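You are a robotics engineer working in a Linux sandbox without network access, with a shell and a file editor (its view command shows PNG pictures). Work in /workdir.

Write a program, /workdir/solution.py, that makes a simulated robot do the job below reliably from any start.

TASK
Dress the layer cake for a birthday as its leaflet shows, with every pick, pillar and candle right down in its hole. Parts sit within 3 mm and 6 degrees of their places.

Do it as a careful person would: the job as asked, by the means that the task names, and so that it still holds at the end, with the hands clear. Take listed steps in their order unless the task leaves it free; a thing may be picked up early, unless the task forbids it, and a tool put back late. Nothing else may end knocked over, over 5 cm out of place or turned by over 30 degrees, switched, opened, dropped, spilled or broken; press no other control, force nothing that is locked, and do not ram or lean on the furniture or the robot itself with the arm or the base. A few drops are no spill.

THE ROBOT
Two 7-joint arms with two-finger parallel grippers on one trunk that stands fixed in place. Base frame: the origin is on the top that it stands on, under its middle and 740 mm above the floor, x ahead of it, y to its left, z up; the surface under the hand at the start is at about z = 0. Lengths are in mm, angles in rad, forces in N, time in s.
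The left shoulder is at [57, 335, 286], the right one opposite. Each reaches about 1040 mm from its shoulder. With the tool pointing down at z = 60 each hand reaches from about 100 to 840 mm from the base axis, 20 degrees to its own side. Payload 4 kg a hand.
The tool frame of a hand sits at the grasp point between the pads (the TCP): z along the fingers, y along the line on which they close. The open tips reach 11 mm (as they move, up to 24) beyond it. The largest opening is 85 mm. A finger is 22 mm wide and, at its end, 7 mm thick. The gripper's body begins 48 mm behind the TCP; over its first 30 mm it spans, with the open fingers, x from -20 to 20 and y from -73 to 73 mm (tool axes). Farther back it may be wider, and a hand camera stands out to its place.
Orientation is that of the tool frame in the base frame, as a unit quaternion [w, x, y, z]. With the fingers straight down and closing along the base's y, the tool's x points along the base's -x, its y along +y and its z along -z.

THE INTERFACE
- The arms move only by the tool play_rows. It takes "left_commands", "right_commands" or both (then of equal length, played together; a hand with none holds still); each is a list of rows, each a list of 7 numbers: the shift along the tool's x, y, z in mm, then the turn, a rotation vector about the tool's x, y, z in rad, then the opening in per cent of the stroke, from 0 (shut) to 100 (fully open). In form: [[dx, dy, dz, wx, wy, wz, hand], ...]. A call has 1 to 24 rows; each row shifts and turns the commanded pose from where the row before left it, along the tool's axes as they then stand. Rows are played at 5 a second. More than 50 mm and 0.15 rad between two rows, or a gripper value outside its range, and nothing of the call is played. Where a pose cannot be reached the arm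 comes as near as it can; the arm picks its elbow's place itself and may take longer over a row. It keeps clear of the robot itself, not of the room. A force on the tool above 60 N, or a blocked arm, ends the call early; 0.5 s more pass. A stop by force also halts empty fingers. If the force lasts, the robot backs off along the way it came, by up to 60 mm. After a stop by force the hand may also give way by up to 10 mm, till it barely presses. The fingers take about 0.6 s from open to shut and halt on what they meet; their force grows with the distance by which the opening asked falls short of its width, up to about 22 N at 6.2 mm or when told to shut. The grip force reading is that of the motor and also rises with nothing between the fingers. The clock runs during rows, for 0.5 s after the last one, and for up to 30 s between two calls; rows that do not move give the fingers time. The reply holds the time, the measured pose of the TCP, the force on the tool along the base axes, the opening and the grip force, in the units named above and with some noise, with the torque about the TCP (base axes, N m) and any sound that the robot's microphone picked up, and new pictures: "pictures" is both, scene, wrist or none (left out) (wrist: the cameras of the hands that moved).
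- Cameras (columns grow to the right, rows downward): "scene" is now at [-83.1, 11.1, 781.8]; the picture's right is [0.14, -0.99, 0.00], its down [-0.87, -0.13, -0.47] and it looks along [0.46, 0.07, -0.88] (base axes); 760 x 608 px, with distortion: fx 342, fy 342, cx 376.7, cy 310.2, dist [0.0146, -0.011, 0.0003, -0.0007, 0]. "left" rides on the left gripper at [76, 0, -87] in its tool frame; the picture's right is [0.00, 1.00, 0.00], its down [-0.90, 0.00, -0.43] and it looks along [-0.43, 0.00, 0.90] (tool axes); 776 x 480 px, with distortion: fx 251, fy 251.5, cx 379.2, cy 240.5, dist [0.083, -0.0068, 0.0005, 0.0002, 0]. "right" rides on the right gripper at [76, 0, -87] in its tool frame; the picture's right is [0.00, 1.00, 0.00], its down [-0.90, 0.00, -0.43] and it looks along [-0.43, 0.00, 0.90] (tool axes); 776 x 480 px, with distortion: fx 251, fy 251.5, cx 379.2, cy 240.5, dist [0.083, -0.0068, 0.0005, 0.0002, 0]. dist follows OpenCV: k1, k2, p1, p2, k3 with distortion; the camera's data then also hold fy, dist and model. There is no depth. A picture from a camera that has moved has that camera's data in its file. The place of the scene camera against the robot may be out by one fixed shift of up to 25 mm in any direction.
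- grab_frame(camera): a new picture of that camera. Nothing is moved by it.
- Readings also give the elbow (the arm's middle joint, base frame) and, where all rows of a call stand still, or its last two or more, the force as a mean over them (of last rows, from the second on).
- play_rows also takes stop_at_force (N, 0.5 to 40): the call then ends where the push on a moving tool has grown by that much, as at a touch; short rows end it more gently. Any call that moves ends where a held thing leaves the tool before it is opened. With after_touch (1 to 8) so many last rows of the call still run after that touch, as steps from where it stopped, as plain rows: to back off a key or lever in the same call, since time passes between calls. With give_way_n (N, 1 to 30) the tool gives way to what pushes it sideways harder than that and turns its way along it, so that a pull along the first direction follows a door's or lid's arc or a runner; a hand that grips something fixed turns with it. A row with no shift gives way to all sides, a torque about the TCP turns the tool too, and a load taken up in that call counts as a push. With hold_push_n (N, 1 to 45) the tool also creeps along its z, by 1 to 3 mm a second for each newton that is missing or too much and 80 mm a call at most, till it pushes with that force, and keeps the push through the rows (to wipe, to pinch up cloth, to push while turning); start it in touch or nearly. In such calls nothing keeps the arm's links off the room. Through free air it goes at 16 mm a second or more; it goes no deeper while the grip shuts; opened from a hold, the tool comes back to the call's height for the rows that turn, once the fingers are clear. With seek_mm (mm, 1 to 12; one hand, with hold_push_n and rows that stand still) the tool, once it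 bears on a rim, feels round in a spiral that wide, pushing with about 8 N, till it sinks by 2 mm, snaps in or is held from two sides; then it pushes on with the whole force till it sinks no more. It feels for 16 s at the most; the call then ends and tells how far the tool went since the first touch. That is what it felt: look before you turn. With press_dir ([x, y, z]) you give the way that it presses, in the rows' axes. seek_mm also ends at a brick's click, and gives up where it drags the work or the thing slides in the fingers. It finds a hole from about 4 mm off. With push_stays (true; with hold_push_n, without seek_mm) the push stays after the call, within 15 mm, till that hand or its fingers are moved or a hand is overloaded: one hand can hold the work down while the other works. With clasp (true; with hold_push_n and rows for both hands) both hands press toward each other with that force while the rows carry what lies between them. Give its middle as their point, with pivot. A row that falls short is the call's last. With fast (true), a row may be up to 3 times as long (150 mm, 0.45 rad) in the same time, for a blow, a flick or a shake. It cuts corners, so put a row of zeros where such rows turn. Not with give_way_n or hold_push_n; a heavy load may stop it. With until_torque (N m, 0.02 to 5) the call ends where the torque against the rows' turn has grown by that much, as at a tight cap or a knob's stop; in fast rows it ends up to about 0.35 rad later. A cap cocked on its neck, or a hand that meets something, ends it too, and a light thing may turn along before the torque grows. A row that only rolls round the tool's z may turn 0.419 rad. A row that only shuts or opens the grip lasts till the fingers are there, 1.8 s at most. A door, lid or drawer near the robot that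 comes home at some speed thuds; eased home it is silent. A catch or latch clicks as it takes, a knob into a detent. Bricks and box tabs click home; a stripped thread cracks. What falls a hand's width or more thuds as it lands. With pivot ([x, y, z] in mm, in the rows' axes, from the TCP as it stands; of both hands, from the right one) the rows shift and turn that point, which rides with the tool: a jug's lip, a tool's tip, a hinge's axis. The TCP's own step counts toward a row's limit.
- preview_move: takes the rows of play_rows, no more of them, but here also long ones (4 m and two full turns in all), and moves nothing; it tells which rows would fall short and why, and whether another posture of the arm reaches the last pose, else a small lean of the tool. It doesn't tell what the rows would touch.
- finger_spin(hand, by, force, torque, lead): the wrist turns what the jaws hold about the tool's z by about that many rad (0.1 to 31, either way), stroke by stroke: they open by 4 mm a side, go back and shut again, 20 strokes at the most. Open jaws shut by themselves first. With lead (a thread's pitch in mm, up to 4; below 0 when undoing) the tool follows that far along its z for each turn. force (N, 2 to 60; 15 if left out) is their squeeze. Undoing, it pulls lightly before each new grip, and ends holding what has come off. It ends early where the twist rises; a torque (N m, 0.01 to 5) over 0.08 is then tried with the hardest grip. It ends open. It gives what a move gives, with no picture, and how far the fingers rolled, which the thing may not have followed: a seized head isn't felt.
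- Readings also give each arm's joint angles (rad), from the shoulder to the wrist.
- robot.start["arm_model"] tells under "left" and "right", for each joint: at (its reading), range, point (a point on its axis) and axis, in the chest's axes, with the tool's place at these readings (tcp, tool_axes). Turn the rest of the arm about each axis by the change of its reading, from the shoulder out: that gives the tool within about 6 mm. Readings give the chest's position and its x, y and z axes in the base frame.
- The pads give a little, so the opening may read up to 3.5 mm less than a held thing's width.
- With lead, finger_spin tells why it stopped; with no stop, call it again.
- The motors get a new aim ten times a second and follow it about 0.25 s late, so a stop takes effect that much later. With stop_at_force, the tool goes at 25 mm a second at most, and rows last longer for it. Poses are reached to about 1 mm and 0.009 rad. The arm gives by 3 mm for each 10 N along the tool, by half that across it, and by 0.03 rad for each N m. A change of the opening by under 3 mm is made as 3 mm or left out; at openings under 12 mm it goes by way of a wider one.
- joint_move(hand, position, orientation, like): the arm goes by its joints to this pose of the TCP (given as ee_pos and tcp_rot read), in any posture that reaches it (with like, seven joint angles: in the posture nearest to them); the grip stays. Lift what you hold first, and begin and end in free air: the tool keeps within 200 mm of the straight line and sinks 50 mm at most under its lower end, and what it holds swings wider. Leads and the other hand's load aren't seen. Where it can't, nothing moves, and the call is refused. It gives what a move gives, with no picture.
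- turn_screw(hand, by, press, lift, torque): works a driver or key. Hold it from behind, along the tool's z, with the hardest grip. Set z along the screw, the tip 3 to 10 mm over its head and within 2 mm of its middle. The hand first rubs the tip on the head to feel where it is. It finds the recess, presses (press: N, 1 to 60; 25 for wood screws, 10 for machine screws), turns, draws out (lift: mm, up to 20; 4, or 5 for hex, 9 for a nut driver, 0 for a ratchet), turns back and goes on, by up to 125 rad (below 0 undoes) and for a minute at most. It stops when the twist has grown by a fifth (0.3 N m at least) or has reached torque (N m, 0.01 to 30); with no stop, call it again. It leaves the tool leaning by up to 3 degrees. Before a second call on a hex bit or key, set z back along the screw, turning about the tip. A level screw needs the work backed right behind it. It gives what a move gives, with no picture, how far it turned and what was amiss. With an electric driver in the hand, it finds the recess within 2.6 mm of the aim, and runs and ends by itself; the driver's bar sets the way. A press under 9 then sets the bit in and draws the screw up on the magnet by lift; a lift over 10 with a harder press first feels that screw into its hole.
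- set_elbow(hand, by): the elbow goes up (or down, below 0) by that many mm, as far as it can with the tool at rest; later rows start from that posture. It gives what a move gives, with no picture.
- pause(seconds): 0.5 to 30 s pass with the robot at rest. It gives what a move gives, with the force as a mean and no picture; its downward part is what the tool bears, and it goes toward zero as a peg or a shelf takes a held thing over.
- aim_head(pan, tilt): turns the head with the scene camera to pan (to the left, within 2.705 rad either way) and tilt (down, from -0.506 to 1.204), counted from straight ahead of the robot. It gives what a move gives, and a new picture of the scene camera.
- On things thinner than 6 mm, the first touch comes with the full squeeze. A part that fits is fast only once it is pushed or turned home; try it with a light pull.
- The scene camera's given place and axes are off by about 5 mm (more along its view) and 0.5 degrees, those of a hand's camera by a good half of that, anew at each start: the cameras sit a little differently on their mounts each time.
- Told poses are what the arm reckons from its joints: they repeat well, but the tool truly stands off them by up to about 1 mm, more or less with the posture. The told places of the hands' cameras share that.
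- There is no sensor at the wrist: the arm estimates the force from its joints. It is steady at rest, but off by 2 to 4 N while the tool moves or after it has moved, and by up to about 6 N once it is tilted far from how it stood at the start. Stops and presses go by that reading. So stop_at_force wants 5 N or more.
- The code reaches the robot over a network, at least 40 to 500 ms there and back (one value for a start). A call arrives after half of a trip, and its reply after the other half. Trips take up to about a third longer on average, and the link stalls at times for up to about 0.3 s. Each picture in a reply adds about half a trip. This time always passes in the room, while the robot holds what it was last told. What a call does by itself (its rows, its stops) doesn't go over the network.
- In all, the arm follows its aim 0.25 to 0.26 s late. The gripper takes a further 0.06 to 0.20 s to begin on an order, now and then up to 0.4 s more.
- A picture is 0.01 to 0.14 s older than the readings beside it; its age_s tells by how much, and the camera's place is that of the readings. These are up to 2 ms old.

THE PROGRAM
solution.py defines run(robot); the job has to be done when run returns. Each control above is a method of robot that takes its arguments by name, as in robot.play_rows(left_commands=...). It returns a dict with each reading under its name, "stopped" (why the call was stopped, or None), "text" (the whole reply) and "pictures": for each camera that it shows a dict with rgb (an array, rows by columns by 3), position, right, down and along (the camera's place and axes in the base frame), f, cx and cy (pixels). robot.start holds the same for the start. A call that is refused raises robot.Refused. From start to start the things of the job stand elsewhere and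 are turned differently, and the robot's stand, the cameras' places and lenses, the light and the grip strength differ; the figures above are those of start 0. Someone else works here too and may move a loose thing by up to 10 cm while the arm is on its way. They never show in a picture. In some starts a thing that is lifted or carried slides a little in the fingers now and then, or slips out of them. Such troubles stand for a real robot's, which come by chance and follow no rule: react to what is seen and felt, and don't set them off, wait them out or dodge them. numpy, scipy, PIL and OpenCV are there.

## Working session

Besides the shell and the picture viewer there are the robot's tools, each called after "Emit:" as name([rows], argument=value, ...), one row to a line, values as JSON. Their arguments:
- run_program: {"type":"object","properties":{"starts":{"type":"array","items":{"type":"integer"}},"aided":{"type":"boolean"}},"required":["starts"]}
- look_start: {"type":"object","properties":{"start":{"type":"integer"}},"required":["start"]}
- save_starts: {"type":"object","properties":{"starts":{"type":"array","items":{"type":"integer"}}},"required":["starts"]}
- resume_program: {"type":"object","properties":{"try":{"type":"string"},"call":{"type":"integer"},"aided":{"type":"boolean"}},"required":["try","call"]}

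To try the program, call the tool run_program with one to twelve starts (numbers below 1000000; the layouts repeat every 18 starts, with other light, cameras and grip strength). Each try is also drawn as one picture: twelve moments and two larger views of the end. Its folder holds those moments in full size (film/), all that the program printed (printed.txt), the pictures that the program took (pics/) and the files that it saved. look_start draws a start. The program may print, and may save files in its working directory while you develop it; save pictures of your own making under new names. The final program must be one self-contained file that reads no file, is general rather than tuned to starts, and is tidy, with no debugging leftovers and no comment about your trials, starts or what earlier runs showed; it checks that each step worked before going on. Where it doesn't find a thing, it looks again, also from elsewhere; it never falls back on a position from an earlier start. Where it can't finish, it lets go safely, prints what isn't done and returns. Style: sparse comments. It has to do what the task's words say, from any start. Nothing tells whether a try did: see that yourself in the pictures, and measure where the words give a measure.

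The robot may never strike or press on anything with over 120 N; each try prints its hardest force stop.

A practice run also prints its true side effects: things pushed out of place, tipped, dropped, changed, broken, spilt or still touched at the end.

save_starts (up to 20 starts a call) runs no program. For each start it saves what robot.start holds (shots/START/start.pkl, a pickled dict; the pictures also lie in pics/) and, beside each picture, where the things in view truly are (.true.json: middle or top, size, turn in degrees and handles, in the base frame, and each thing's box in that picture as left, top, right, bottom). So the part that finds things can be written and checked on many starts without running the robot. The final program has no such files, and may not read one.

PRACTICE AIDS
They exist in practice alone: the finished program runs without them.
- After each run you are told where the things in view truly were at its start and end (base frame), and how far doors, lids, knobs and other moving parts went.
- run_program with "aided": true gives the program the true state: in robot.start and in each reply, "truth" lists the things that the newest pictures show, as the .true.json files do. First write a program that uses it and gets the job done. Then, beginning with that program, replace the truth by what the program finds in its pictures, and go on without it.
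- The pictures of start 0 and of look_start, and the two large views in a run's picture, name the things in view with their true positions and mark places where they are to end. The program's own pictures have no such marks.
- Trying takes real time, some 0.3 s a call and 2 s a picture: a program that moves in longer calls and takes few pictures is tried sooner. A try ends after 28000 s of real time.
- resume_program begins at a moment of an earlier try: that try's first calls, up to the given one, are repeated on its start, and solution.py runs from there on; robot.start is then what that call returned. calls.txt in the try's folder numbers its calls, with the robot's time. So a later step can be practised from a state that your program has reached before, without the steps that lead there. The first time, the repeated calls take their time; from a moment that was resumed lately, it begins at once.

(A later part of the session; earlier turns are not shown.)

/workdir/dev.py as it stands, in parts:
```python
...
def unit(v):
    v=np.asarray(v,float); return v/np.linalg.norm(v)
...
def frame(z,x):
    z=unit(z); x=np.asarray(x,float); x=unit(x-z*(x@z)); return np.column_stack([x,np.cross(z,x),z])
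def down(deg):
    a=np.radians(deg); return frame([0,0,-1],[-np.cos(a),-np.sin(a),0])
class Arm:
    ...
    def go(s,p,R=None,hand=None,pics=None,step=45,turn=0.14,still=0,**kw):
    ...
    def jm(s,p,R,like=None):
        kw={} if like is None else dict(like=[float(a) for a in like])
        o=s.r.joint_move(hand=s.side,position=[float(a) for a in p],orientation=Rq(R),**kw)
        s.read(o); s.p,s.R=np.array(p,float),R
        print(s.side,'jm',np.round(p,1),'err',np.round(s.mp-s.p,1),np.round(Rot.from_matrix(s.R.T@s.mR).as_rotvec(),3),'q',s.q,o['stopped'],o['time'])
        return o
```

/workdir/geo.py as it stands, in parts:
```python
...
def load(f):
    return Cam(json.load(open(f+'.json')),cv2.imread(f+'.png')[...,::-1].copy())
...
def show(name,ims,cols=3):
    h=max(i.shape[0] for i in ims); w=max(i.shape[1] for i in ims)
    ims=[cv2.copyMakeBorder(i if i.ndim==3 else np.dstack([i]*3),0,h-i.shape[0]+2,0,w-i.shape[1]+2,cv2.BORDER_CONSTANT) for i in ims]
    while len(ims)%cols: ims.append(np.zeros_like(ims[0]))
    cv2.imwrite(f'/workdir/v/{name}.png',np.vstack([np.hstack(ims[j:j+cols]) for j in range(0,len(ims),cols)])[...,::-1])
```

Emit:
run_program(starts=[0])

```text
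start 0: the program crashed; ended at 52 s after 23 calls; force stops 0; side effects: none; picture: runs/005_start0/film.png
truly, at the start (base frame, mm): layer cake middle [335.0, 60.0, 39.0], turned -90.0 degrees; cake pillar middle [281.0, 478.0, 11.0], turned -116.0 degrees; cake pillar middle [307.0, 314.0, 50.0], turned -94.0 degrees; cake pillar middle [387.0, 270.0, 11.0], turned 38.0 degrees; honeycomb plate middle [560.0, 385.0, 37.0], turned -119.0 degrees; hexagon cake middle [262.0, -119.0, 18.0], turned -102.0 degrees; candle holder middle [244.0, -297.0, 8.0], turned 180.0 degrees; birthday candle middle [436.0, -116.0, 36.0], turned -100.0 degrees; hexagon cake middle [146.0, -93.0, 18.0], turned -114.0 degrees; candle holder middle [409.0, -283.0, 8.0], turned -93.0 degrees; birthday candle middle [427.0, -166.0, 36.0], turned -100.0 degrees; hexagon cake middle [164.0, -220.0, 18.0], turned 29.0 degrees; candle holder middle [202.0, -346.0, 8.0], turned 116.0 degrees; birthday candle middle [418.0, -215.0, 36.0], turned -100.0 degrees; sugar bee middle [175.0, 102.0, 8.0], turned -122.0 degrees; sugar bee middle [248.0, 524.0, 8.0], turned -68.0 degrees
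truly, at the end (base frame, mm): layer cake middle [335.0, 60.0, 39.0], turned -90.0 degrees; cake pillar middle [281.0, 478.0, 11.0], turned -116.0 degrees; cake pillar middle [307.0, 314.0, 50.0], turned -94.0 degrees; cake pillar middle [387.0, 270.0, 11.0], turned 38.0 degrees; honeycomb plate middle [560.0, 385.0, 37.0], turned -119.0 degrees; hexagon cake middle [262.0, -119.0, 18.0], turned -102.0 degrees; candle holder middle [244.0, -297.0, 8.0], turned 180.0 degrees; birthday candle middle [436.0, -116.0, 36.0], turned -100.0 degrees; hexagon cake middle [146.0, -93.0, 18.0], turned -114.0 degrees; candle holder middle [409.0, -283.0, 8.0], turned -93.0 degrees; birthday candle middle [427.0, -166.0, 36.0], turned -100.0 degrees; hexagon cake middle [164.0, -220.0, 18.0], turned 29.0 degrees; candle holder middle [202.0, -346.0, 8.0], turned 116.0 degrees; birthday candle middle [418.0, -215.0, 36.0], turned -100.0 degrees; sugar bee middle [175.0, 102.0, 8.0], turned -122.0 degrees; sugar bee middle [248.0, 524.0, 8.0], turned -68.0 degrees
.1 f [ 0.4  0.4 -0.2] q [-1.707, 0.541, -2.833, 2.224, 0.159, 1.436, 0.873] None
right go [360.  60. 208.] err [ 0.3 -1.4  0.6] [-0.002 -0.002  0.   ] w 85.1 f [-1.5 -0.3 -0.8] q [0.375, 0.705, -0.955, 1.477, 0.59, 1.262, 1.747] None
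right go [360.  60. 158.] err [ 0.4 -1.1  0.6] [-0.002 -0.002  0.   ] w 85.1 f [-1.7  1.3  1.8] q [0.393, 0.761, -0.911, 1.555, 0.642, 1.145, 1.702] None
right go [347.5  38.3 188. ] err [ 0.3 -0.   0.1] [-0.005 -0.001  0.002] w 85.1 f [-0.7  1.3 -0.6] q [0.478, 0.583, -0.675, 1.604, 0.403, 1.094, 0.833] None
right go [322.5  38.3 188. ] err [ 0.  -0.4 -0.1] [0.    0.    0.003] w 85.1 f [-1.1  1.7  0.7] q [0.672, 0.494, -0.41, 1.66, 0.223, 1.033, -0.106] None
right go [310.  60. 188.] err [ 0.4 -0.5  0.1] [ 0.004 -0.004  0.004] w 85.1 f [-1.  -0.8  0.5] q [0.894, 0.485, -0.148, 1.63, 0.075, 1.031, -1.066] None
right go [335.   93.3 185.8] err [ 0.7 -0.6  0. ] [ 0.002 -0.001  0.002] w 85.1 f [-2.1  0.1  0.7] q [0.969, 0.97, -0.419, 0.897, 0.49, 1.84, 0.269] None
right go [360.   13.5 177.7] err [-0.1 -0.2  0.4] [-0.003 -0.003 -0.003] w 85.1 f [-1.1  1.4  0.7] q [-0.185, 0.686, -1.215, 1.981, 0.634, 0.606, 1.841] None
right go [347.5  81.7 188. ] err [ 0.  -0.4 -0.1] [ 0.003 -0.001  0.002] w 85.1 f [-0.5 -0.4  0. ] q [0.358, 0.885, -1.211, 1.466, 0.834, 1.367, 2.573] None
right go [ 400 -200  300] err [-0.2 -0.7 -0.1] [-0.008 -0.002  0.006] w 85.1 f [-3.3  0.9 -0.5] q [-0.606, 0.449, -1.381, 1.696, 0.445, 1.368, 2.29] None
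right go [ 400 -300  300] err [ 0.  -0.9  0.1] [-0.008 -0.002  0.   ] w 85.1 f [-1.2  0.5 -0.7] q [-0.986, 0.459, -1.513, 1.754, 0.461, 1.375, 2.525] None
left go [350 100 260] err [ 32.9 -47.6  -0.7] [ 0.     0.    -1.079] w 85.1 f [ 0.  -0.8 -0.2] q [-1.951, -0.405, -2.375, 1.609, -0.293, 1.246, 1.693] None
Traceback (most recent call last):
  File "solution.py", line 24, in run
    R.jm([350,-100,270],Rr)
    ~~~~^^^^^^^^^^^^^^^^^^^
  File "/workdir/dev.py", line 41, in jm
    o=s.r.joint_move(hand=s.side,position=[float(a) for a in p],orientation=Rq(R),**kw)
Refused: it found no way there; nothing moved
```

```bash
cd /workdir; cut -c1-220 runs/005_start0/printed.txt | head -12; cat runs/005_start0/calls.txt | tr '\n' ';'; python3 -c "
import pickle,numpy as np
np.set_printoptions(precision=2,suppress=True,linewidth=200)
from scipy.spatial.transform import Rotation as Rot
for i in (0,1,2,12):
  s=pickle.load(open(f'shots/{i}/start.pkl','rb'))
  for side in ('left','right'):
    m=s['arm_model'][side]; q=np.array(m['at']); P=np.array(m['point']); A=np.array(m['axis']); tcp=np.array(m['tcp']); T=np.array(m['tool_axes'])
    P0=P.copy();A0=A.copy()
    for j in range(6,-1,-1):
        R=Rot.from_rotvec(-q[j]*A[j]/np.linalg.norm(A[j])).as_matrix()
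        P0[j+1:]=(P0[j+1:]-P[j])@R.T+P[j]; A0[j+1:]=A0[j+1:]@R.T; tcp=R@(tcp-P[j])+P[j]; T=T@R.T
    print(i,side,P0.ravel(),'\n',A0.ravel(),tcp,T.ravel())
"
```

```text
right go [ 400 -420  300] err [-0.6 -0.2  0.3] [-0.004 -0.006 -0.002] w 85.1 f [ 0.7  0.9 -1. ] q [-1.279, 0.431, -1.424, 1.728, 0.433, 1.36, 2.92] None
left go [360.  60. 208.] err [ 0.2 -0.7  0.1] [-0.004  0.002 -0.002] w 85.1 f [ 0.3 -0.2 -0.8] q [-0.021, 0.614, -1.173, 1.766, 0.611, 1.185, 1.806] None
left go [360.  60. 158.] err [ 0.2 -0.5  0. ] [-0.002  0.002 -0.002] w 85.1 f [-0.5 -0.3  0.2] q [0.026, 0.677, -1.098, 1.848, 0.691, 1.063, 1.74] None
left go [347.5  38.3 188. ] err [ 0.7 -0.2  0.3] [ 0.004 -0.     0.004] w 85.1 f [ 0.2 -0.1 -0.8] q [-0.005, 0.815, -1.389, 1.782, 0.838, 1.292, 2.595] None
left go [322.5  38.3 188. ] err [-0.1  0.1 -0.3] [-0.001 -0.003 -0.037] w 85.1 f [0.5 0.9 0.1] q [0.18, 1.44, -2.121, 1.845, 1.267, 2.051, 3.061] None
left go [310.  60. 188.] err [ 11.2 -21.8  -0.1] [-0.     0.002 -1.075] w 85.1 f [1.3 0.  0.1] q [0.183, 1.436, -2.117, 1.847, 1.265, 2.051, 3.065] None
left go [335.   93.3 185.8] err [-31.8 -16.5  -0.8] [-0.541 -0.006 -0.931] w 85.1 f [1.  0.3 0.9] q [-0.005, 0.941, -1.871, 2.431, 1.433, 1.492, 1.114] None
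left go [360.  106.5 177.7] err [-55.9  -1.8  -0.4] [ 0.005 -0.46  -0.976] w 85.1 f [0.5 0.5 0.1] q [-0.192, 0.852, -1.838, 2.423, 1.349, 1.292, -0.284] None
left go [347.5  81.7 188. ] err [-28.4   0.4  -0.5] [ 1.000e-03  3.000e-03 -1.077e+00] w 85.1 f [ 0.7 -0.2  0. ] q [-0.14, 0.873, -1.592, 1.944, 0.904, 1.346, -0.719] None
left go [400 200 300] err [-160.5  -14.6   -0.8] [ 0.006  0.    -1.073] w 85.1 f [ 0.4 -0.3 -0.4] q [-0.36, 0.942, -2.271, 2.018, 0.691, 1.784, 0.072] None
left go [400 420 300] err [-276.3 -172.4   -1.9] [ 0.004  0.    -1.079] w 85.1 f [ 0.4  0.4 -0.2] q [-1.707, 0.541, -2.833, 2.224, 0.159, 1.436, 0.873] None
right go [360.  60. 208.] err [ 0.3 -1.4  0.6] [-0.002 -0.002  0.   ] w 85.1 f [-1.5 -0.3 -0.8] q [0.375, 0.705, -0.955, 1.477, 0.59, 1.262, 1.747] None
1 1.6 s play_rows;2 3.4 s play_rows;3 4.5 s play_rows;4 6.7 s play_rows;5 9.1 s play_rows;6 9.9 s play_rows;7 12.9 s play_rows;8 16.1 s play_rows;9 18.6 s play_rows;10 20.8 s play_rows;11 25.4 s play_rows;12 28.9 s play_rows;13 30.7 s play_rows;14 33.0 s play_rows;15 35.2 s play_rows;16 37.5 s play_rows;17 40.5 s play_rows;18 43.9 s play_rows;19 46.4 s play_rows;20 48.6 s play_rows;21 49.9 s play_rows;22 52.2 s play_rows;0 left [  60.    330.   -128.3    60.01  335.35    0.     59.98  341.71  210.39   59.97  335.34  420.82   59.97  328.95  629.21   59.97  328.82  735.12   59.92  328.63  902.62] 
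 [ 0.  0. -1.  0.  1.  0. -0. -0.  1.  0.  1. -0. -0.  0.  1. -0.  1. -0. -0.  0.  1.] [  59.86  328.58 1044.62] [-1. -0. -0.  0. -1.  0. -0.  0.  1.]
0 right [  60.   -330.   -128.3    59.98 -335.42    0.     59.94 -341.73  210.42   59.95 -335.37  420.84   60.02 -329.05  629.31   59.94 -328.85  735.25   60.01 -328.7   902.75] 
 [ 0.  0.  1. -0.  1.  0. -0. -0. -1. -0.  1. -0. -0. -0. -1. -0.  1. -0. -0. -0. -1.] [  60.03 -328.68 1044.75] [-1. -0.  0.  0. -1.  0.  0.  0.  1.]
1 left [  60.    330.   -128.3    60.05  335.41    0.     60.05  341.71  210.37   59.97  335.34  420.74   59.97  328.98  629.18   59.95  328.76  735.16   60.01  328.57  902.66] 
 [ 0.  0. -1.  0.  1.  0.  0. -0.  1.  0.  1.  0.  0. -0.  1.  0.  1.  0.  0.  0.  1.] [  60.08  328.54 1044.66] [-1.  0.  0. -0. -1.  0.  0.  0.  1.]
1 right [  60.   -330.   -128.3    59.95 -335.4     0.     60.01 -341.77  210.39   60.   -335.33  420.85   60.03 -328.96  629.31   60.01 -328.84  735.2    60.03 -328.67  902.7 ] 
 [ 0.  0.  1.  0.  1.  0.  0.  0. -1.  0.  1.  0. -0. -0. -1. -0.  1. -0. -0. -0. -1.] [  60.   -328.67 1044.7 ] [-1.  0.  0. -0. -1.  0.  0.  0.  1.]
2 left [  60.    330.   -128.3    60.    335.41    0.     59.96  341.78  210.39   60.    335.37  420.85   60.04  329.01  629.2    60.07  328.88  735.23   60.11  328.63  902.63] 
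 [ 0.  0. -1. -0.  1.  0. -0. -0.  1. -0.  1.  0. -0.  0.  1.  0.  1. -0.  0.  0.  1.] [  60.14  328.64 1044.73] [-1.  0.  0. -0. -1.  0.  0.  0.  1.]
2 right [  60.   -330.   -128.3    59.99 -335.32    0.     60.   -341.77  210.47   60.01 -335.34  420.76   59.96 -329.01  629.16   60.02 -328.8   735.13   60.02 -328.72  902.53] 
 [ 0.  0.  1.  0.  1.  0.  0.  0. -1.  0.  1.  0. -0.  0. -1.  0.  1.  0. -0.  0. -1.] [  60.04 -328.74 1044.63] [-1.  0.  0. -0. -1. -0.  0. -0.  1.]
12 left [  60.    330.   -128.3    60.01  335.41    0.     60.02  341.7   210.4    59.96  335.37  420.82   59.94  328.95  629.29   59.99  328.8   735.19   60.02  328.66  902.59] 
 [ 0.  0. -1.  0.  1.  0. -0.  0.  1.  0.  1.  0. -0.  0.  1. -0.  1.  0.  0. -0.  1.] [  60.04  328.67 1044.69] [-1.  0.  0. -0. -1. -0.  0. -0.  1.]
12 right [  60.   -330.   -128.3    59.97 -335.32    0.     59.97 -341.77  210.44   59.98 -335.4   420.8    60.03 -329.02  629.22   59.96 -328.85  735.12   59.97 -328.66  902.62] 
 [ 0.  0.  1.  0.  1.  0. -0.  0. -1.  0.  1.  0. -0.  0. -1.  0.  1. -0. -0. -0. -1.] [  60.01 -328.65 1044.62] [-1.  0.  0. -0. -1.  0.  0.  0.  1.]
```

```bash
cd /workdir; cat > kin.py <<'EOF'
import numpy as np
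def rz(a):
    c,s=np.cos(a),np.sin(a); o,z=np.ones_like(c),np.zeros_like(c)
    return np.stack([c,-s,z,s,c,z,z,z,o],-1).reshape(np.shape(a)+(3,3))
def ry(a):
    c,s=np.cos(a),np.sin(a); o,z=np.ones_like(c),np.zeros_like(c)
    return np.stack([c,z,s,z,o,z,-s,z,c],-1).reshape(np.shape(a)+(3,3))
def fk(q,s):
    q=np.asarray(q,float)
    R=rz(-s*q[...,0]); S=np.array([60,330*s,285.7])+R@[0,11.75*s,0]
    R=R@ry(q[...,1])@rz(s*q[...,2]); E=S+R@[0,-12.75*s,420.8]
    R=R@ry(q[...,3]); W=E+R@[0,0,314.4]
    R=R@rz(s*q[...,4])@ry(q[...,5])@rz(s*q[...,6]+np.pi)
    return W+R@[0,0,309.5],R,E,W
def swivel(q,s):
    p,R,E,W=fk(q,s); S=np.array([60,330*s,285.7]); d=(W-S)/np.linalg.norm(W-S); up=np.array([0,0,1])-d*d[2]; up/=np.linalg.norm(up); side=s*np.cross(up,d)
    return np.arctan2((E-S)@side,(E-S)@up)
EOF
python3 -c "
from kin import *
import re
for r in ('003','004','005'):
  for l in open(f'runs/{r}_start0/printed.txt'):
    m=re.match(r'(left|right) (go|jm) \[(.*?)\] err \[(.*?)\].* q \[(.*?)\]',l)
    if m:
        s=1 if m[1]=='left' else -1; q=eval(m[5]); p=np.array(m[3].split(),float)+np.array(m[4].split(),float)
        P,R,E,W=fk(q,s)
        print(m[1][0],m[2],p.round(),(P-p).round(1),'z',R[:,2].round(1),'sw %.0f'%np.degrees(swivel(q,s)),np.round(q,1))
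" | awk 'NR%2==0'
```

```text
l go [400. 200. 330.] [ 0.   0.8 -0.6] z [-0.  0. -1.] sw 36 [-0.6  0.5 -1.5  1.6  0.5  1.5  2.3]
l go [575. 150. 214.] [-0.   0.1  0.2] z [ 0.8 -0.  -0.6] sw -15 [-2.2 -0.4 -2.6  2.2 -0.8 -0.3  0.3]
l go [575. -50. 214.] [0.3 1.1 0.3] z [ 0.8  0.  -0.6] sw -66 [-1.5 -1.1 -1.7  1.7 -1.1  0.5 -0. ]
l go [ 480. -150.  260.] [-0.   0.4 -0.5] z [ 0.8 -0.  -0.6] sw -53 [-1.4 -0.9 -2.   1.5 -0.2  0.6 -0.9]
l go [535. 151. 124.] [ 0.4 -0.1  0.4] z [ 0.8 -0.  -0.6] sw -34 [-1.9 -0.8 -2.3  2.3  0.1 -0.5 -0.8]
l go [535. -50. 124.] [-0.2 -0.4  0. ] z [ 0.8 -0.  -0.6] sw -46 [-1.6 -1.  -2.2  1.8 -0.2  0.1 -0.9]
l go [ 480. -149.  260.] [0.5 0.2 0.2] z [ 0.8 -0.  -0.6] sw -52 [-1.4 -0.9 -2.   1.5 -0.1  0.6 -1. ]
l go [451.   2. 300.] [0.4 0.8 0.3] z [ 0.8 -0.  -0.6] sw -46 [-1.1 -0.6 -1.7  1.9 -0.   0.4 -0.8]
r go [ 450. -151.  299.] [ 0.5  0.  -0.1] z [-0. -0. -1.] sw 17 [-0.   0.4 -0.7  1.5  0.2  1.3  0.9]
r go [ 535. -176.   64.] [ 0.   0.9 -0.2] z [ 0.8 -0.3 -0.5] sw 10 [ 0.7  0.9 -0.2  2.2  2.   1.2 -1.3]
r go [484.  31. 158.] [ 0.3 -0.2  0.7] z [ 0.8 -0.3 -0.5] sw 15 [ 1.   0.8 -0.4  1.7  1.4  1.3 -0.7]
r go [481.  30. 155.] [-0.3  0.7 -0.2] z [ 0.8 -0.3 -0.5] sw 15 [ 1.   0.9 -0.3  1.7  1.4  1.3 -0.8]
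r go [620. -16. 202.] [ 0.6 -0.1  0.7] z [ 0.8 -0.3 -0.5] sw 12 [ 0.7  0.8 -0.3  1.6  1.5  1.2 -0.5]
r go [ 569. -116.  294.] [ 0.3  0.5 -0.1] z [ 0.8 -0.3 -0.5] sw 9 [ 0.6  0.5 -0.3  1.9  1.5  1.1 -0.4]
r go [ 570. -116.  294.] [0.4 0.7 0.1] z [ 0.8 -0.3 -0.5] sw 9 [ 0.6  0.5 -0.3  1.9  1.5  1.1 -0.4]
r go [ 397. -251.  247.] [ 0.7 -0.3  0.2] z [ 0. -0. -1.] sw 36 [-0.8  0.5 -1.4  1.9  0.6  1.2  2.3]
r go [ 470. -283.  150.] [ 0.2 -0.  -0.3] z [ 0. -0. -1.] sw 41 [-0.6  0.7 -1.2  1.9  0.8  1.1  2.3]
r go [ 489. -166.  149.] [ 0.3 -0.2 -0.1] z [ 0. -0. -1.] sw 41 [-0.3  0.8 -1.1  1.7  0.8  1.1  2.1]
r go [ 312. -299.   20.] [0.4 0.2 0.1] z [ 0. -0. -1.] sw 24 [-0.4  0.7 -0.7  2.5  1.4  0.4  1.6]
r go [ 254. -235.   78.] [ 0.2  0.  -0.1] z [ 0. -0. -1.] sw 58 [-0.4  0.9 -1.5  2.5  1.2  1.   1.2]
r go [440. -32. 210.] [ 1.1 -0.4  0.2] z [ 0. -0. -1.] sw 44 [ 0.1  0.8 -1.2  1.5  0.7  1.3  0.8]
r go [440. -32. 210.] [ 0.8 -0.4  0.2] z [ 0. -0. -1.] sw 44 [ 0.1  0.8 -1.2  1.5  0.7  1.3  0.8]
l go [401.  60. 250.] [ 1.  -0.2 -0.1] z [-0. -0. -1.] sw 39 [-0.   0.6 -1.2  1.6  0.6  1.3  1.9]
l go [401.  62.  99.] [ 0.8 -0.5  0.2] z [-0.  0. -1.] sw 38 [ 0.1  0.8 -1.   1.8  0.8  1.   1.7]
l go [455. 271.  30.] [-0.2  0.3 -0.3] z [-0.  0. -1.] sw 39 [-0.5  0.9 -0.9  2.   1.   0.8  2. ]
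l go [340. 314. 120.] [ 0.3  0.6 -0.3] z [-0.  0. -1.] sw 36 [-0.8  0.6 -1.2  2.3  0.8  0.8  2.2]
l go [401. 470. 150.] [-0.3  0.7 -0. ] z [-0.  0. -1.] sw 43 [-1.2  0.7 -1.3  2.   0.8  1.1  2.7]
l go [400. 471. 150.] [ 0.7 -0.   0.1] z [ 0.  0. -1.] sw 43 [-1.2  0.7 -1.3  2.   0.8  1.1  2.7]
l go [199.  64.  82.] [ 0.4 -0.8 -0. ] z [ 0.  0. -1.] sw 50 [ 0.3  0.9 -1.3  2.3  1.1  1.   2.4]
l go [170. -20. 199.] [-0.5 -0.2 -0.1] z [ 0. -0. -1.] sw 52 [ 0.4  0.8 -1.5  1.9  0.8  1.3  2.6]
l go [360.  59. 208.] [ 0.9 -0.2  0.1] z [-0.  0. -1.] sw 36 [-0.   0.6 -1.2  1.8  0.6  1.2  1.8]
l go [348.  38. 188.] [ 0.8 -0.4 -0. ] z [-0. -0. -1.] sw 52 [-0.   0.8 -1.4  1.8  0.8  1.3  2.6]
l go [321.  38. 188.] [ 0.6  0.  -0.2] z [ 0.  0. -1.] sw 109 [ 0.2  1.4 -2.1  1.8  1.3  2.1  3.1]
l go [304. 105. 177.] [0.4 0.1 0.1] z [ 0.4 -0.2 -0.9] sw 64 [-0.2  0.9 -1.8  2.4  1.3  1.3 -0.3]
l go [240. 185. 299.] [ 0.4 -0.1  0.2] z [ 0. -0. -1.] sw 86 [-0.4  0.9 -2.3  2.   0.7  1.8  0.1]
r go [360.  59. 209.] [0.7 0.2 0.1] z [ 0.  0. -1.] sw 35 [ 0.4  0.7 -1.   1.5  0.6  1.3  1.7]
r go [348.  38. 188.] [ 0.9 -0.4  0. ] z [ 0.  0. -1.] sw 22 [ 0.5  0.6 -0.7  1.6  0.4  1.1  0.8]
r go [310.  60. 188.] [0.3 0.1 0.1] z [-0.  0. -1.] sw 4 [ 0.9  0.5 -0.1  1.6  0.1  1.  -1.1]
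r go [360.  13. 178.] [ 0.5 -0.5 -0.1] z [ 0.   0.4 -0.9] sw 40 [-0.2  0.7 -1.2  2.   0.6  0.6  1.8]
r go [ 400. -201.  300.] [ 0.4 -0.6 -0.1] z [ 0.  0. -1.] sw 33 [-0.6  0.4 -1.4  1.7  0.4  1.4  2.3]
l go [383.  52. 259.] [ 0.1  0.3 -0. ] z [ 0. -0. -1.] sw -23 [-2.  -0.4 -2.4  1.6 -0.3  1.2  1.7]
```

```bash
cd /workdir; cat >> kin.py <<'EOF'
from scipy.spatial.transform import Rotation as Rot
def jac(q,s):
    Q=np.vstack([q,q+1e-5*np.eye(7)]); p,R,_,_=fk(Q,s)
    dR=R[1:]@R[0].T
    return p[0],R[0],np.vstack([(p[1:]-p[0]).T/1e-2,np.array([dR[:,2,1],dR[:,0,2],dR[:,1,0]])/1e-5])
def follow(q,p1,R1,s,n=20,w=np.ones(7)):
    q=np.array(q,float); p0,R0,_,_=fk(q,s); rv=Rot.from_matrix(R1@R0.T).as_rotvec()
    for t in list(np.linspace(0,1,n+1)[1:])+[1]:
        p,R,J=jac(q,s); e=np.r_[(p0+(p1-p0)*t-p)/1000,Rot.from_matrix(Rot.from_rotvec(rv*t).as_matrix()@R0@R.T).as_rotvec()]
        q=q+w*(np.linalg.pinv(J*w)@e)
    return q
EOF
python3 -c "
from kin import *
import re
for r in ('003','004','005'):
  last={}
  for l in open(f'runs/{r}_start0/printed.txt'):
    m=re.match(r'(left|right) (go|jm) \[(.*?)\] err \[(.*?)\].* q \[(.*?)\]',l)
    if m:
        s=1 if m[1]=='left' else -1; q=np.array(eval(m[5]))
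        if s in last and m[2]=='go':
            P,R,E,W=fk(q,s); q2=follow(last[s],P,R,s)
            print('%s %.0f>%.0f(%.0f)'%(m[1][0],*np.degrees([swivel(last[s],s),swivel(q,s),swivel(q2,s)])),end=' | ')
        last[s]=q
"
```

```text
l -62>-15(-14) | l -15>-42(-41) | l -42>-66(-66) | l -66>-79(-79) | l -79>-53(-81) | l -53>-33(-33) | l -33>-34(-33) | l -34>-39(-39) | l -39>-46(-45) | l -46>-52(-52) | l -52>-52(-52) | l -52>-33(-33) | l -33>-46(-47) | r 17>10(10) | r 10>10(10) | r 10>10(10) | r 10>15(15) | r 15>16(15) | r 16>15(15) | r 15>12(12) | r 12>12(12) | r 12>12(12) | r 12>9(8) | r 9>9(10) | r 9>9(9) | r 9>22(6) | r 22>36(36) | r 36>40(40) | r 40>41(41) | r 41>41(41) | r 41>41(41) | r 41>33(33) | r 33>24(29) | r 24>32(27) | r 32>58(25) | r 58>62(62) | r 62>44(44) | r 44>39(39) | r 39>44(44) | r 44>71(71) | l 49>39(39) | l 39>39(39) | l 39>38(38) | l 38>38(37) | l 38>39(39) | l 39>40(41) | l 40>36(35) | l 36>47(48) | l 47>43(42) | l 43>41(41) | l 41>43(42) | l 43>57(44) | l 57>50(51) | l 50>50(50) | l 50>52(52) | l 36>37(37) | l 37>52(52) | l 52>109(66) | l 109>109(109) | l 109>70(84) | l 70>64(64) | l 64>60(60) | l 60>86(85) | l 86>16(77) | r 32>35(35) | r 35>35(35) | r 35>22(22) | r 22>12(12) | r 12>4(4) | r 4>20(19) | r 20>40(40) | r 40>50(51) | r 50>33(32) | r 33>35(35) | l 16>-23(-23) | 
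```

```bash
cd /workdir; cat >> kin.py <<'EOF'
def wrap(a): return (a+np.pi)%(2*np.pi)-np.pi
def ik(p,R,s,psi,flip=1):
    p=np.asarray(p,float); psi=np.asarray(psi,float)
    W=p-309.5*R[...,2]-[60,330*s,285.7]; d=np.linalg.norm(W,axis=-1); u=W/d[...,None]
    a,b=420.8,314.4
    q4=np.arccos(np.clip((d*d-a*a-b*b)/(2*a*b),-1,1)); al=np.arccos(np.clip((d*d+a*a-b*b)/(2*a*d),-1,1))
    up=np.array([0,0,1.])-u*u[...,2:]; up/=np.linalg.norm(up,axis=-1)[...,None]
    v=up*np.cos(psi)[...,None]+s*np.cross(up,u)*np.sin(psi)[...,None]
    e=u*np.cos(al)[...,None]+v*np.sin(al)[...,None]; n=np.cross(v,u)
    q2=np.arccos(e[...,2]); t1=np.arctan2(e[...,1],e[...,0])
    M=rz(t1)@ry(q2); l=np.einsum('...ji,...j->...i',M,n); t3=np.arctan2(-l[...,0],l[...,1])
    q4=q4+0*t3
    M=np.swapaxes(M@rz(t3)@ry(q4),-1,-2)@R@rz(np.pi)
    q6=flip*np.arccos(np.clip(M[...,2,2],-1,1)); t5=np.arctan2(flip*M[...,1,2],flip*M[...,0,2]); t7=np.arctan2(flip*M[...,2,1],-flip*M[...,2,0])
    return np.stack([-s*t1,q2,s*t3,q4,s*t5,q6,s*t7],-1)
EOF
python3 -c "
from kin import *
for s in (1,-1):
  q=np.array([-0.6,0.5,-1.5,1.6,0.5,1.5,2.3]); p,R,_,_=fk(q,s); print(ik(p,R,s,swivel(q,s)))
"
cat >> dev.py <<'EOF'
from kin import *
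def tilt(R,ax,deg): return Rot.from_rotvec(unit(ax)*np.radians(deg)).as_matrix()@R
def jgo(A,p,R,psi=None):
    s=1 if A.side=='left' else -1
    ps=np.radians(np.arange(-20,81,5.)) if psi is None else np.radians([psi])
    Q=ik(p,R,s,ps); lim=np.array([3.05,2.2,3.05,2.53,3.05,2.04,3.05])
    cost=np.abs(ps-.5)+10*np.maximum(0,np.abs(Q)-lim+.3).sum(1)
    q=Q[cost.argmin()]; t0=A.o['time']; q0=np.array(A.q)
    o=A.jm(p,R,like=q); print('   dq',np.abs(np.array(A.q)-q0).max().round(2),'dt',round(o['time']-t0,1),'like',q.round(2))
    return o
EOF
cat > solution.py <<'EOF'
import sys,os,time
sys.path.insert(0,'/workdir')
from dev import *
def run(robot):
    L,R=Arm(robot,'left'),Arm(robot,'right')
    log=[]
    def snap(A,tag,o=None):
        if o is None: o=robot.grab_frame(camera=A.side)
        log.append((tag,A.side,o,A.o)); pickle.dump(log,open('log.pkl','wb'))
    c=np.array([335,60,78.])
    for A,B,s in ((L,R,1),(R,L,-1)):
        jgo(B,[400,-s*420,300],down(0))
        for yaw,h,tl in ((0,130,0),(0,80,0),(60,110,0),(120,110,0),(180,110,0),(90,110,30),(0,110,25),(-30,110,0)):
            Rt=down(yaw*s)
            Rt=Rt@Rot.from_rotvec([np.radians(tl)*(1 if s>0 else -1)*(yaw==0),-np.radians(tl)*(yaw!=0),0]).as_matrix()
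            p=c-Rt[:,2]*h-Rt[:,0]*25
            jgo(A,p,Rt); snap(A,'cal')
        jgo(A,[400,s*200,300],down(0))
    jgo(R,[400,-300,300],down(0))
    jgo(L,[350,100,260],down(0))
    Rr=frame([0,0.9,-0.1],[0,0,1])
    print(jgo(R,[350,-60,300],Rr)['text'])
    for w in (100,35,0):
        L.go(L.p,hand=w,still=4); snap(R,'side')
    L.go(L.p,down(90),hand=100,still=3)
    for w in (100,35,0):
        L.go(L.p,hand=w,still=4); snap(R,'front')
    R.go([350,-60,380],Rr); snap(R,'front')
    L.go(L.p,down(0),hand=20); snap(R,'side')
    R.go([350,-60,240],frame([0,1,0],[0,0,1]),hand=20)
    for y in (0,20,30,40,50,56,60):
        o=R.go([350,y,245],hand=20,pics='wrist' if y in (40,60) else None); print([l for l in o['text'].split('\n') if 'short' in l or 'clear' in l])
    R.go([350,-100,260],hand=100)
    L.go([400,300,330],down(0),hand=100)
    jgo(R,[300,-200,300],down(0))
    jgo(R,[250,-150,200],frame([-.5,.3,-.8],[0,1,0])) ; snap(R,'trunk')
    jgo(R,[200,-50,150],frame([-.6,.1,-.7],[0,1,0])) ; snap(R,'trunk')
    jgo(R,[200,-50,300],frame([-.7,.1,-.5],[0,1,0])) ; snap(R,'trunk')
    jgo(R,[30,-130,200],frame([0,.5,-.8],[1,0,0])) ; snap(R,'trunk')
EOF
```

```text
[-0.65695821  0.47043799 -1.551615    1.62681026  0.47161437  1.50094189
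  2.30048158]
[-0.65695821  0.47043799 -1.551615    1.62681026  0.47161437  1.50094189
  2.30048158]
```

Emit:
run_program(starts=[0])

```text
start 0: the program crashed; ended at 130 s after 74 calls; force stops 0; side effects: none; picture: runs/006_start0/film.png
truly, at the start (base frame, mm): layer cake middle [335.0, 60.0, 39.0], turned -90.0 degrees; cake pillar middle [281.0, 478.0, 11.0], turned -116.0 degrees; cake pillar middle [307.0, 314.0, 50.0], turned -94.0 degrees; cake pillar middle [387.0, 270.0, 11.0], turned 38.0 degrees; honeycomb plate middle [560.0, 385.0, 37.0], turned -119.0 degrees; hexagon cake middle [262.0, -119.0, 18.0], turned -102.0 degrees; candle holder middle [244.0, -297.0, 8.0], turned 180.0 degrees; birthday candle middle [436.0, -116.0, 36.0], turned -100.0 degrees; hexagon cake middle [146.0, -93.0, 18.0], turned -114.0 degrees; candle holder middle [409.0, -283.0, 8.0], turned -93.0 degrees; birthday candle middle [427.0, -166.0, 36.0], turned -100.0 degrees; hexagon cake middle [164.0, -220.0, 18.0], turned 29.0 degrees; candle holder middle [202.0, -346.0, 8.0], turned 116.0 degrees; birthday candle middle [418.0, -215.0, 36.0], turned -100.0 degrees; sugar bee middle [175.0, 102.0, 8.0], turned -122.0 degrees; sugar bee middle [248.0, 524.0, 8.0], turned -68.0 degrees
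truly, at the end (base frame, mm): layer cake middle [335.0, 60.0, 39.0], turned -90.0 degrees; cake pillar middle [281.0, 478.0, 11.0], turned -116.0 degrees; cake pillar middle [307.0, 314.0, 50.0], turned -94.0 degrees; cake pillar middle [387.0, 270.0, 11.0], turned 38.0 degrees; honeycomb plate middle [560.0, 385.0, 37.0], turned -119.0 degrees; hexagon cake middle [262.0, -119.0, 18.0], turned -102.0 degrees; candle holder middle [244.0, -297.0, 8.0], turned 180.0 degrees; birthday candle middle [436.0, -116.0, 36.0], turned -100.0 degrees; hexagon cake middle [146.0, -93.0, 18.0], turned -114.0 degrees; candle holder middle [409.0, -283.0, 8.0], turned -93.0 degrees; birthday candle middle [427.0, -166.0, 36.0], turned -100.0 degrees; hexagon cake middle [164.0, -220.0, 18.0], turned 29.0 degrees; candle holder middle [202.0, -346.0, 8.0], turned 116.0 degrees; birthday candle middle [418.0, -215.0, 36.0], turned -100.0 degrees; sugar bee middle [175.0, 102.0, 8.0], turned -122.0 degrees; sugar bee middle [248.0, 524.0, 8.0], turned -68.0 degrees
2.323, -1.033, -0.307, 2.827] None
[]
right go [350  50 245] err [0.3 0.  0.1] [0. 0. 0.] w 17.3 f [1.2 2.8 2.9] q [-0.572, 1.93, -1.662, 2.318, -0.969, -0.328, 2.77] None
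[]
right go [350  56 245] err [ 0.2 -0.1  0.2] [0. 0. 0.] w 17.3 f [0.4 1.2 3.1] q [-0.553, 1.927, -1.662, 2.314, -0.918, -0.332, 2.721] None
[]
right go [350  60 245] err [0.  0.  0.1] [0. 0. 0.] w 17.3 f [-0.1  2.7  3.6] q [-0.541, 1.923, -1.658, 2.313, -0.878, -0.333, 2.681] None
[]
right go [ 350 -100  260] err [-0.2 -0.9  0.8] [-0.004 -0.     0.   ] w 84.8 f [1.6 3.9 1.6] q [-1.058, 1.438, -1.279, 2.323, -0.658, 0.428, 2.377] None
left go [400 300 330] err [-0.1  0.  -0.1] [0.006 0.    0.002] w 85.1 f [-0.4 -0.2  0.7] q [-0.998, 0.424, -1.527, 1.674, 0.421, 1.456, 2.569] None
right jm [ 300 -200  300] err [0.1 0.5 0. ] [ 0.     0.002 -0.002] q [-0.944, 0.377, -1.82, 1.916, 0.374, 1.34, 2.159] None 121.2
   dq 1.06 dt 5.3 like [-1.05  0.35 -1.94  1.94  0.34  1.34  2.15]
right jm [ 250 -150  200] err [ 0.6  0.4 -0.2] [ 0.001 -0.     0.002] q [-0.48, 0.578, -1.028, 2.021, -0.07, 1.119, 0.974] None 125.3
   dq 1.18 dt 4.1 like [-0.51  0.55 -1.06  2.05 -0.09  1.12  0.98]
right jm [200 -50 150] err [ 0.4  0.2 -0.4] [ 0.004 -0.001 -0.   ] q [0.103, 0.757, -0.798, 1.894, -0.093, 1.086, 0.735] None 127.8
   dq 0.58 dt 2.5 like [ 0.09  0.73 -0.82  1.92 -0.1   1.08  0.73]
right jm [200 -50 300] err [-0.1  0.   0.1] [-0.003  0.004 -0.003] q [0.016, 0.661, -0.874, 1.655, -0.302, 1.567, 0.682] None 130.2
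   dq 0.48 dt 2.4 like [ 0.01  0.64 -0.88  1.67 -0.32  1.57  0.68]
Traceback (most recent call last):
  File "solution.py", line 39, in run
    jgo(R,[30,-130,200],frame([0,.5,-.8],[1,0,0])) ; snap(R,'trunk')
    ~~~^^^^^^^^^^^^^^^^^^^^^^^^^^^^^^^^^^^^^^^^^^^
  File "/workdir/dev.py", line 53, in jgo
    o=A.jm(p,R,like=q); print('   dq',np.abs(np.array(A.q)-q0).max().round(2),'dt',round(o['time']-t0,1),'like',q.round(2))
  File "/workdir/dev.py", line 41, in jm
    o=s.r.joint_move(hand=s.side,position=[float(a) for a in p],orientation=Rq(R),**kw)
Refused: it found no way there; nothing moved
```

```bash
cd /workdir; grep -o "dq.*dt [0-9.]*" runs/006_start0/printed.txt | tr '\n' ';'; grep "right go" runs/006_start0/printed.txt | cut -c1-170; python3 -c "
from geo import *
import glob,pickle
log=pickle.load(open('runs/006_start0/log.pkl','rb'))
ims=[l[2]['pictures'][l[1]]['rgb'] for l in log if l[0]!='cal']
fs=sorted(glob.glob('runs/006_start0/pics/*.png'))
ims+= [load(f[:-4]).rgb for f in fs[-5:-3]]
ims=[cv2.resize(((i/255.)**.6*255).astype(np.uint8),None,fx=.6,fy=.6,interpolation=cv2.INTER_AREA) for i in ims]
show('a',ims,4)
"
```

```text
dq 0.88 dt 3.0;dq 0.61 dt 5.3;dq 0.13 dt 1.3;dq 0.98 dt 3.8;dq 1.1 dt 4.1;dq 1.08 dt 4.0;dq 1.46 dt 5.2;dq 2.35 dt 7.7;dq 0.66 dt 2.6;dq 0.68 dt 2.6;dq 0.7 dt 2.5;dq 1.69 dt 41.2;dq 0.13 dt 1.3;dq 1.04 dt 3.9;dq 1.1 dt 4.1;dq 1.06 dt 4.0;dq 1.87 dt 6.4;dq 1.66 dt 5.6;dq 0.65 dt 2.9;dq 1.05 dt 3.5;dq 0.39 dt 1.8;dq 1.07 dt 42.1;dq 1.69 dt 9.1;dq 1.06 dt 5.3;dq 1.18 dt 4.1;dq 0.58 dt 2.5;dq 0.48 dt 2.4;right go [350 -60 380] err [ 0.4 -0.2  0.1] [-0.003 -0.006 -0.005] w 85.1 f [-0.1  3.4  2.7] q [-0.988, 0.672, -1.232, 2.264, -1.23, 0.88, 2.447] None
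right go [350 -60 240] err [-0.2  0.2 -0.3] [0.    0.004 0.   ] w 17.3 f [1.6 3.  2.9] q [-0.792, 1.232, -0.946, 2.34, -1.279, 0.686, 3.063] None
right go [350   0 245] err [0.2 0.3 0.2] [0.004 0.    0.   ] w 17.3 f [1.8 1.3 1.6] q [-0.754, 1.787, -1.524, 2.342, -1.306, -0.115, 3.065] None
right go [350  20 245] err [-0.2  0.   0.2] [0. 0. 0.] w 17.3 f [1.3 2.4 3.2] q [-0.681, 1.876, -1.607, 2.337, -1.143, -0.241, 2.92] None
right go [350  30 245] err [ 0.3 -0.1  0.3] [0.004 0.    0.   ] w 17.3 f [0.5 5.1 1.3] q [-0.646, 1.901, -1.632, 2.332, -1.082, -0.279, 2.868] None
right go [350  40 245] err [0.9 0.3 0.1] [0. 0. 0.] w 17.3 f [0.6 1.8 2.1] q [-0.607, 1.92, -1.651, 2.323, -1.033, -0.307, 2.827] None
right go [350  50 245] err [0.3 0.  0.1] [0. 0. 0.] w 17.3 f [1.2 2.8 2.9] q [-0.572, 1.93, -1.662, 2.318, -0.969, -0.328, 2.77] None
right go [350  56 245] err [ 0.2 -0.1  0.2] [0. 0. 0.] w 17.3 f [0.4 1.2 3.1] q [-0.553, 1.927, -1.662, 2.314, -0.918, -0.332, 2.721] None
right go [350  60 245] err [0.  0.  0.1] [0. 0. 0.] w 17.3 f [-0.1  2.7  3.6] q [-0.541, 1.923, -1.658, 2.313, -0.878, -0.333, 2.681] None
right go [ 350 -100  260] err [-0.2 -0.9  0.8] [-0.004 -0.     0.   ] w 84.8 f [1.6 3.9 1.6] q [-1.058, 1.438, -1.279, 2.323, -0.658, 0.428, 2.377] None
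```

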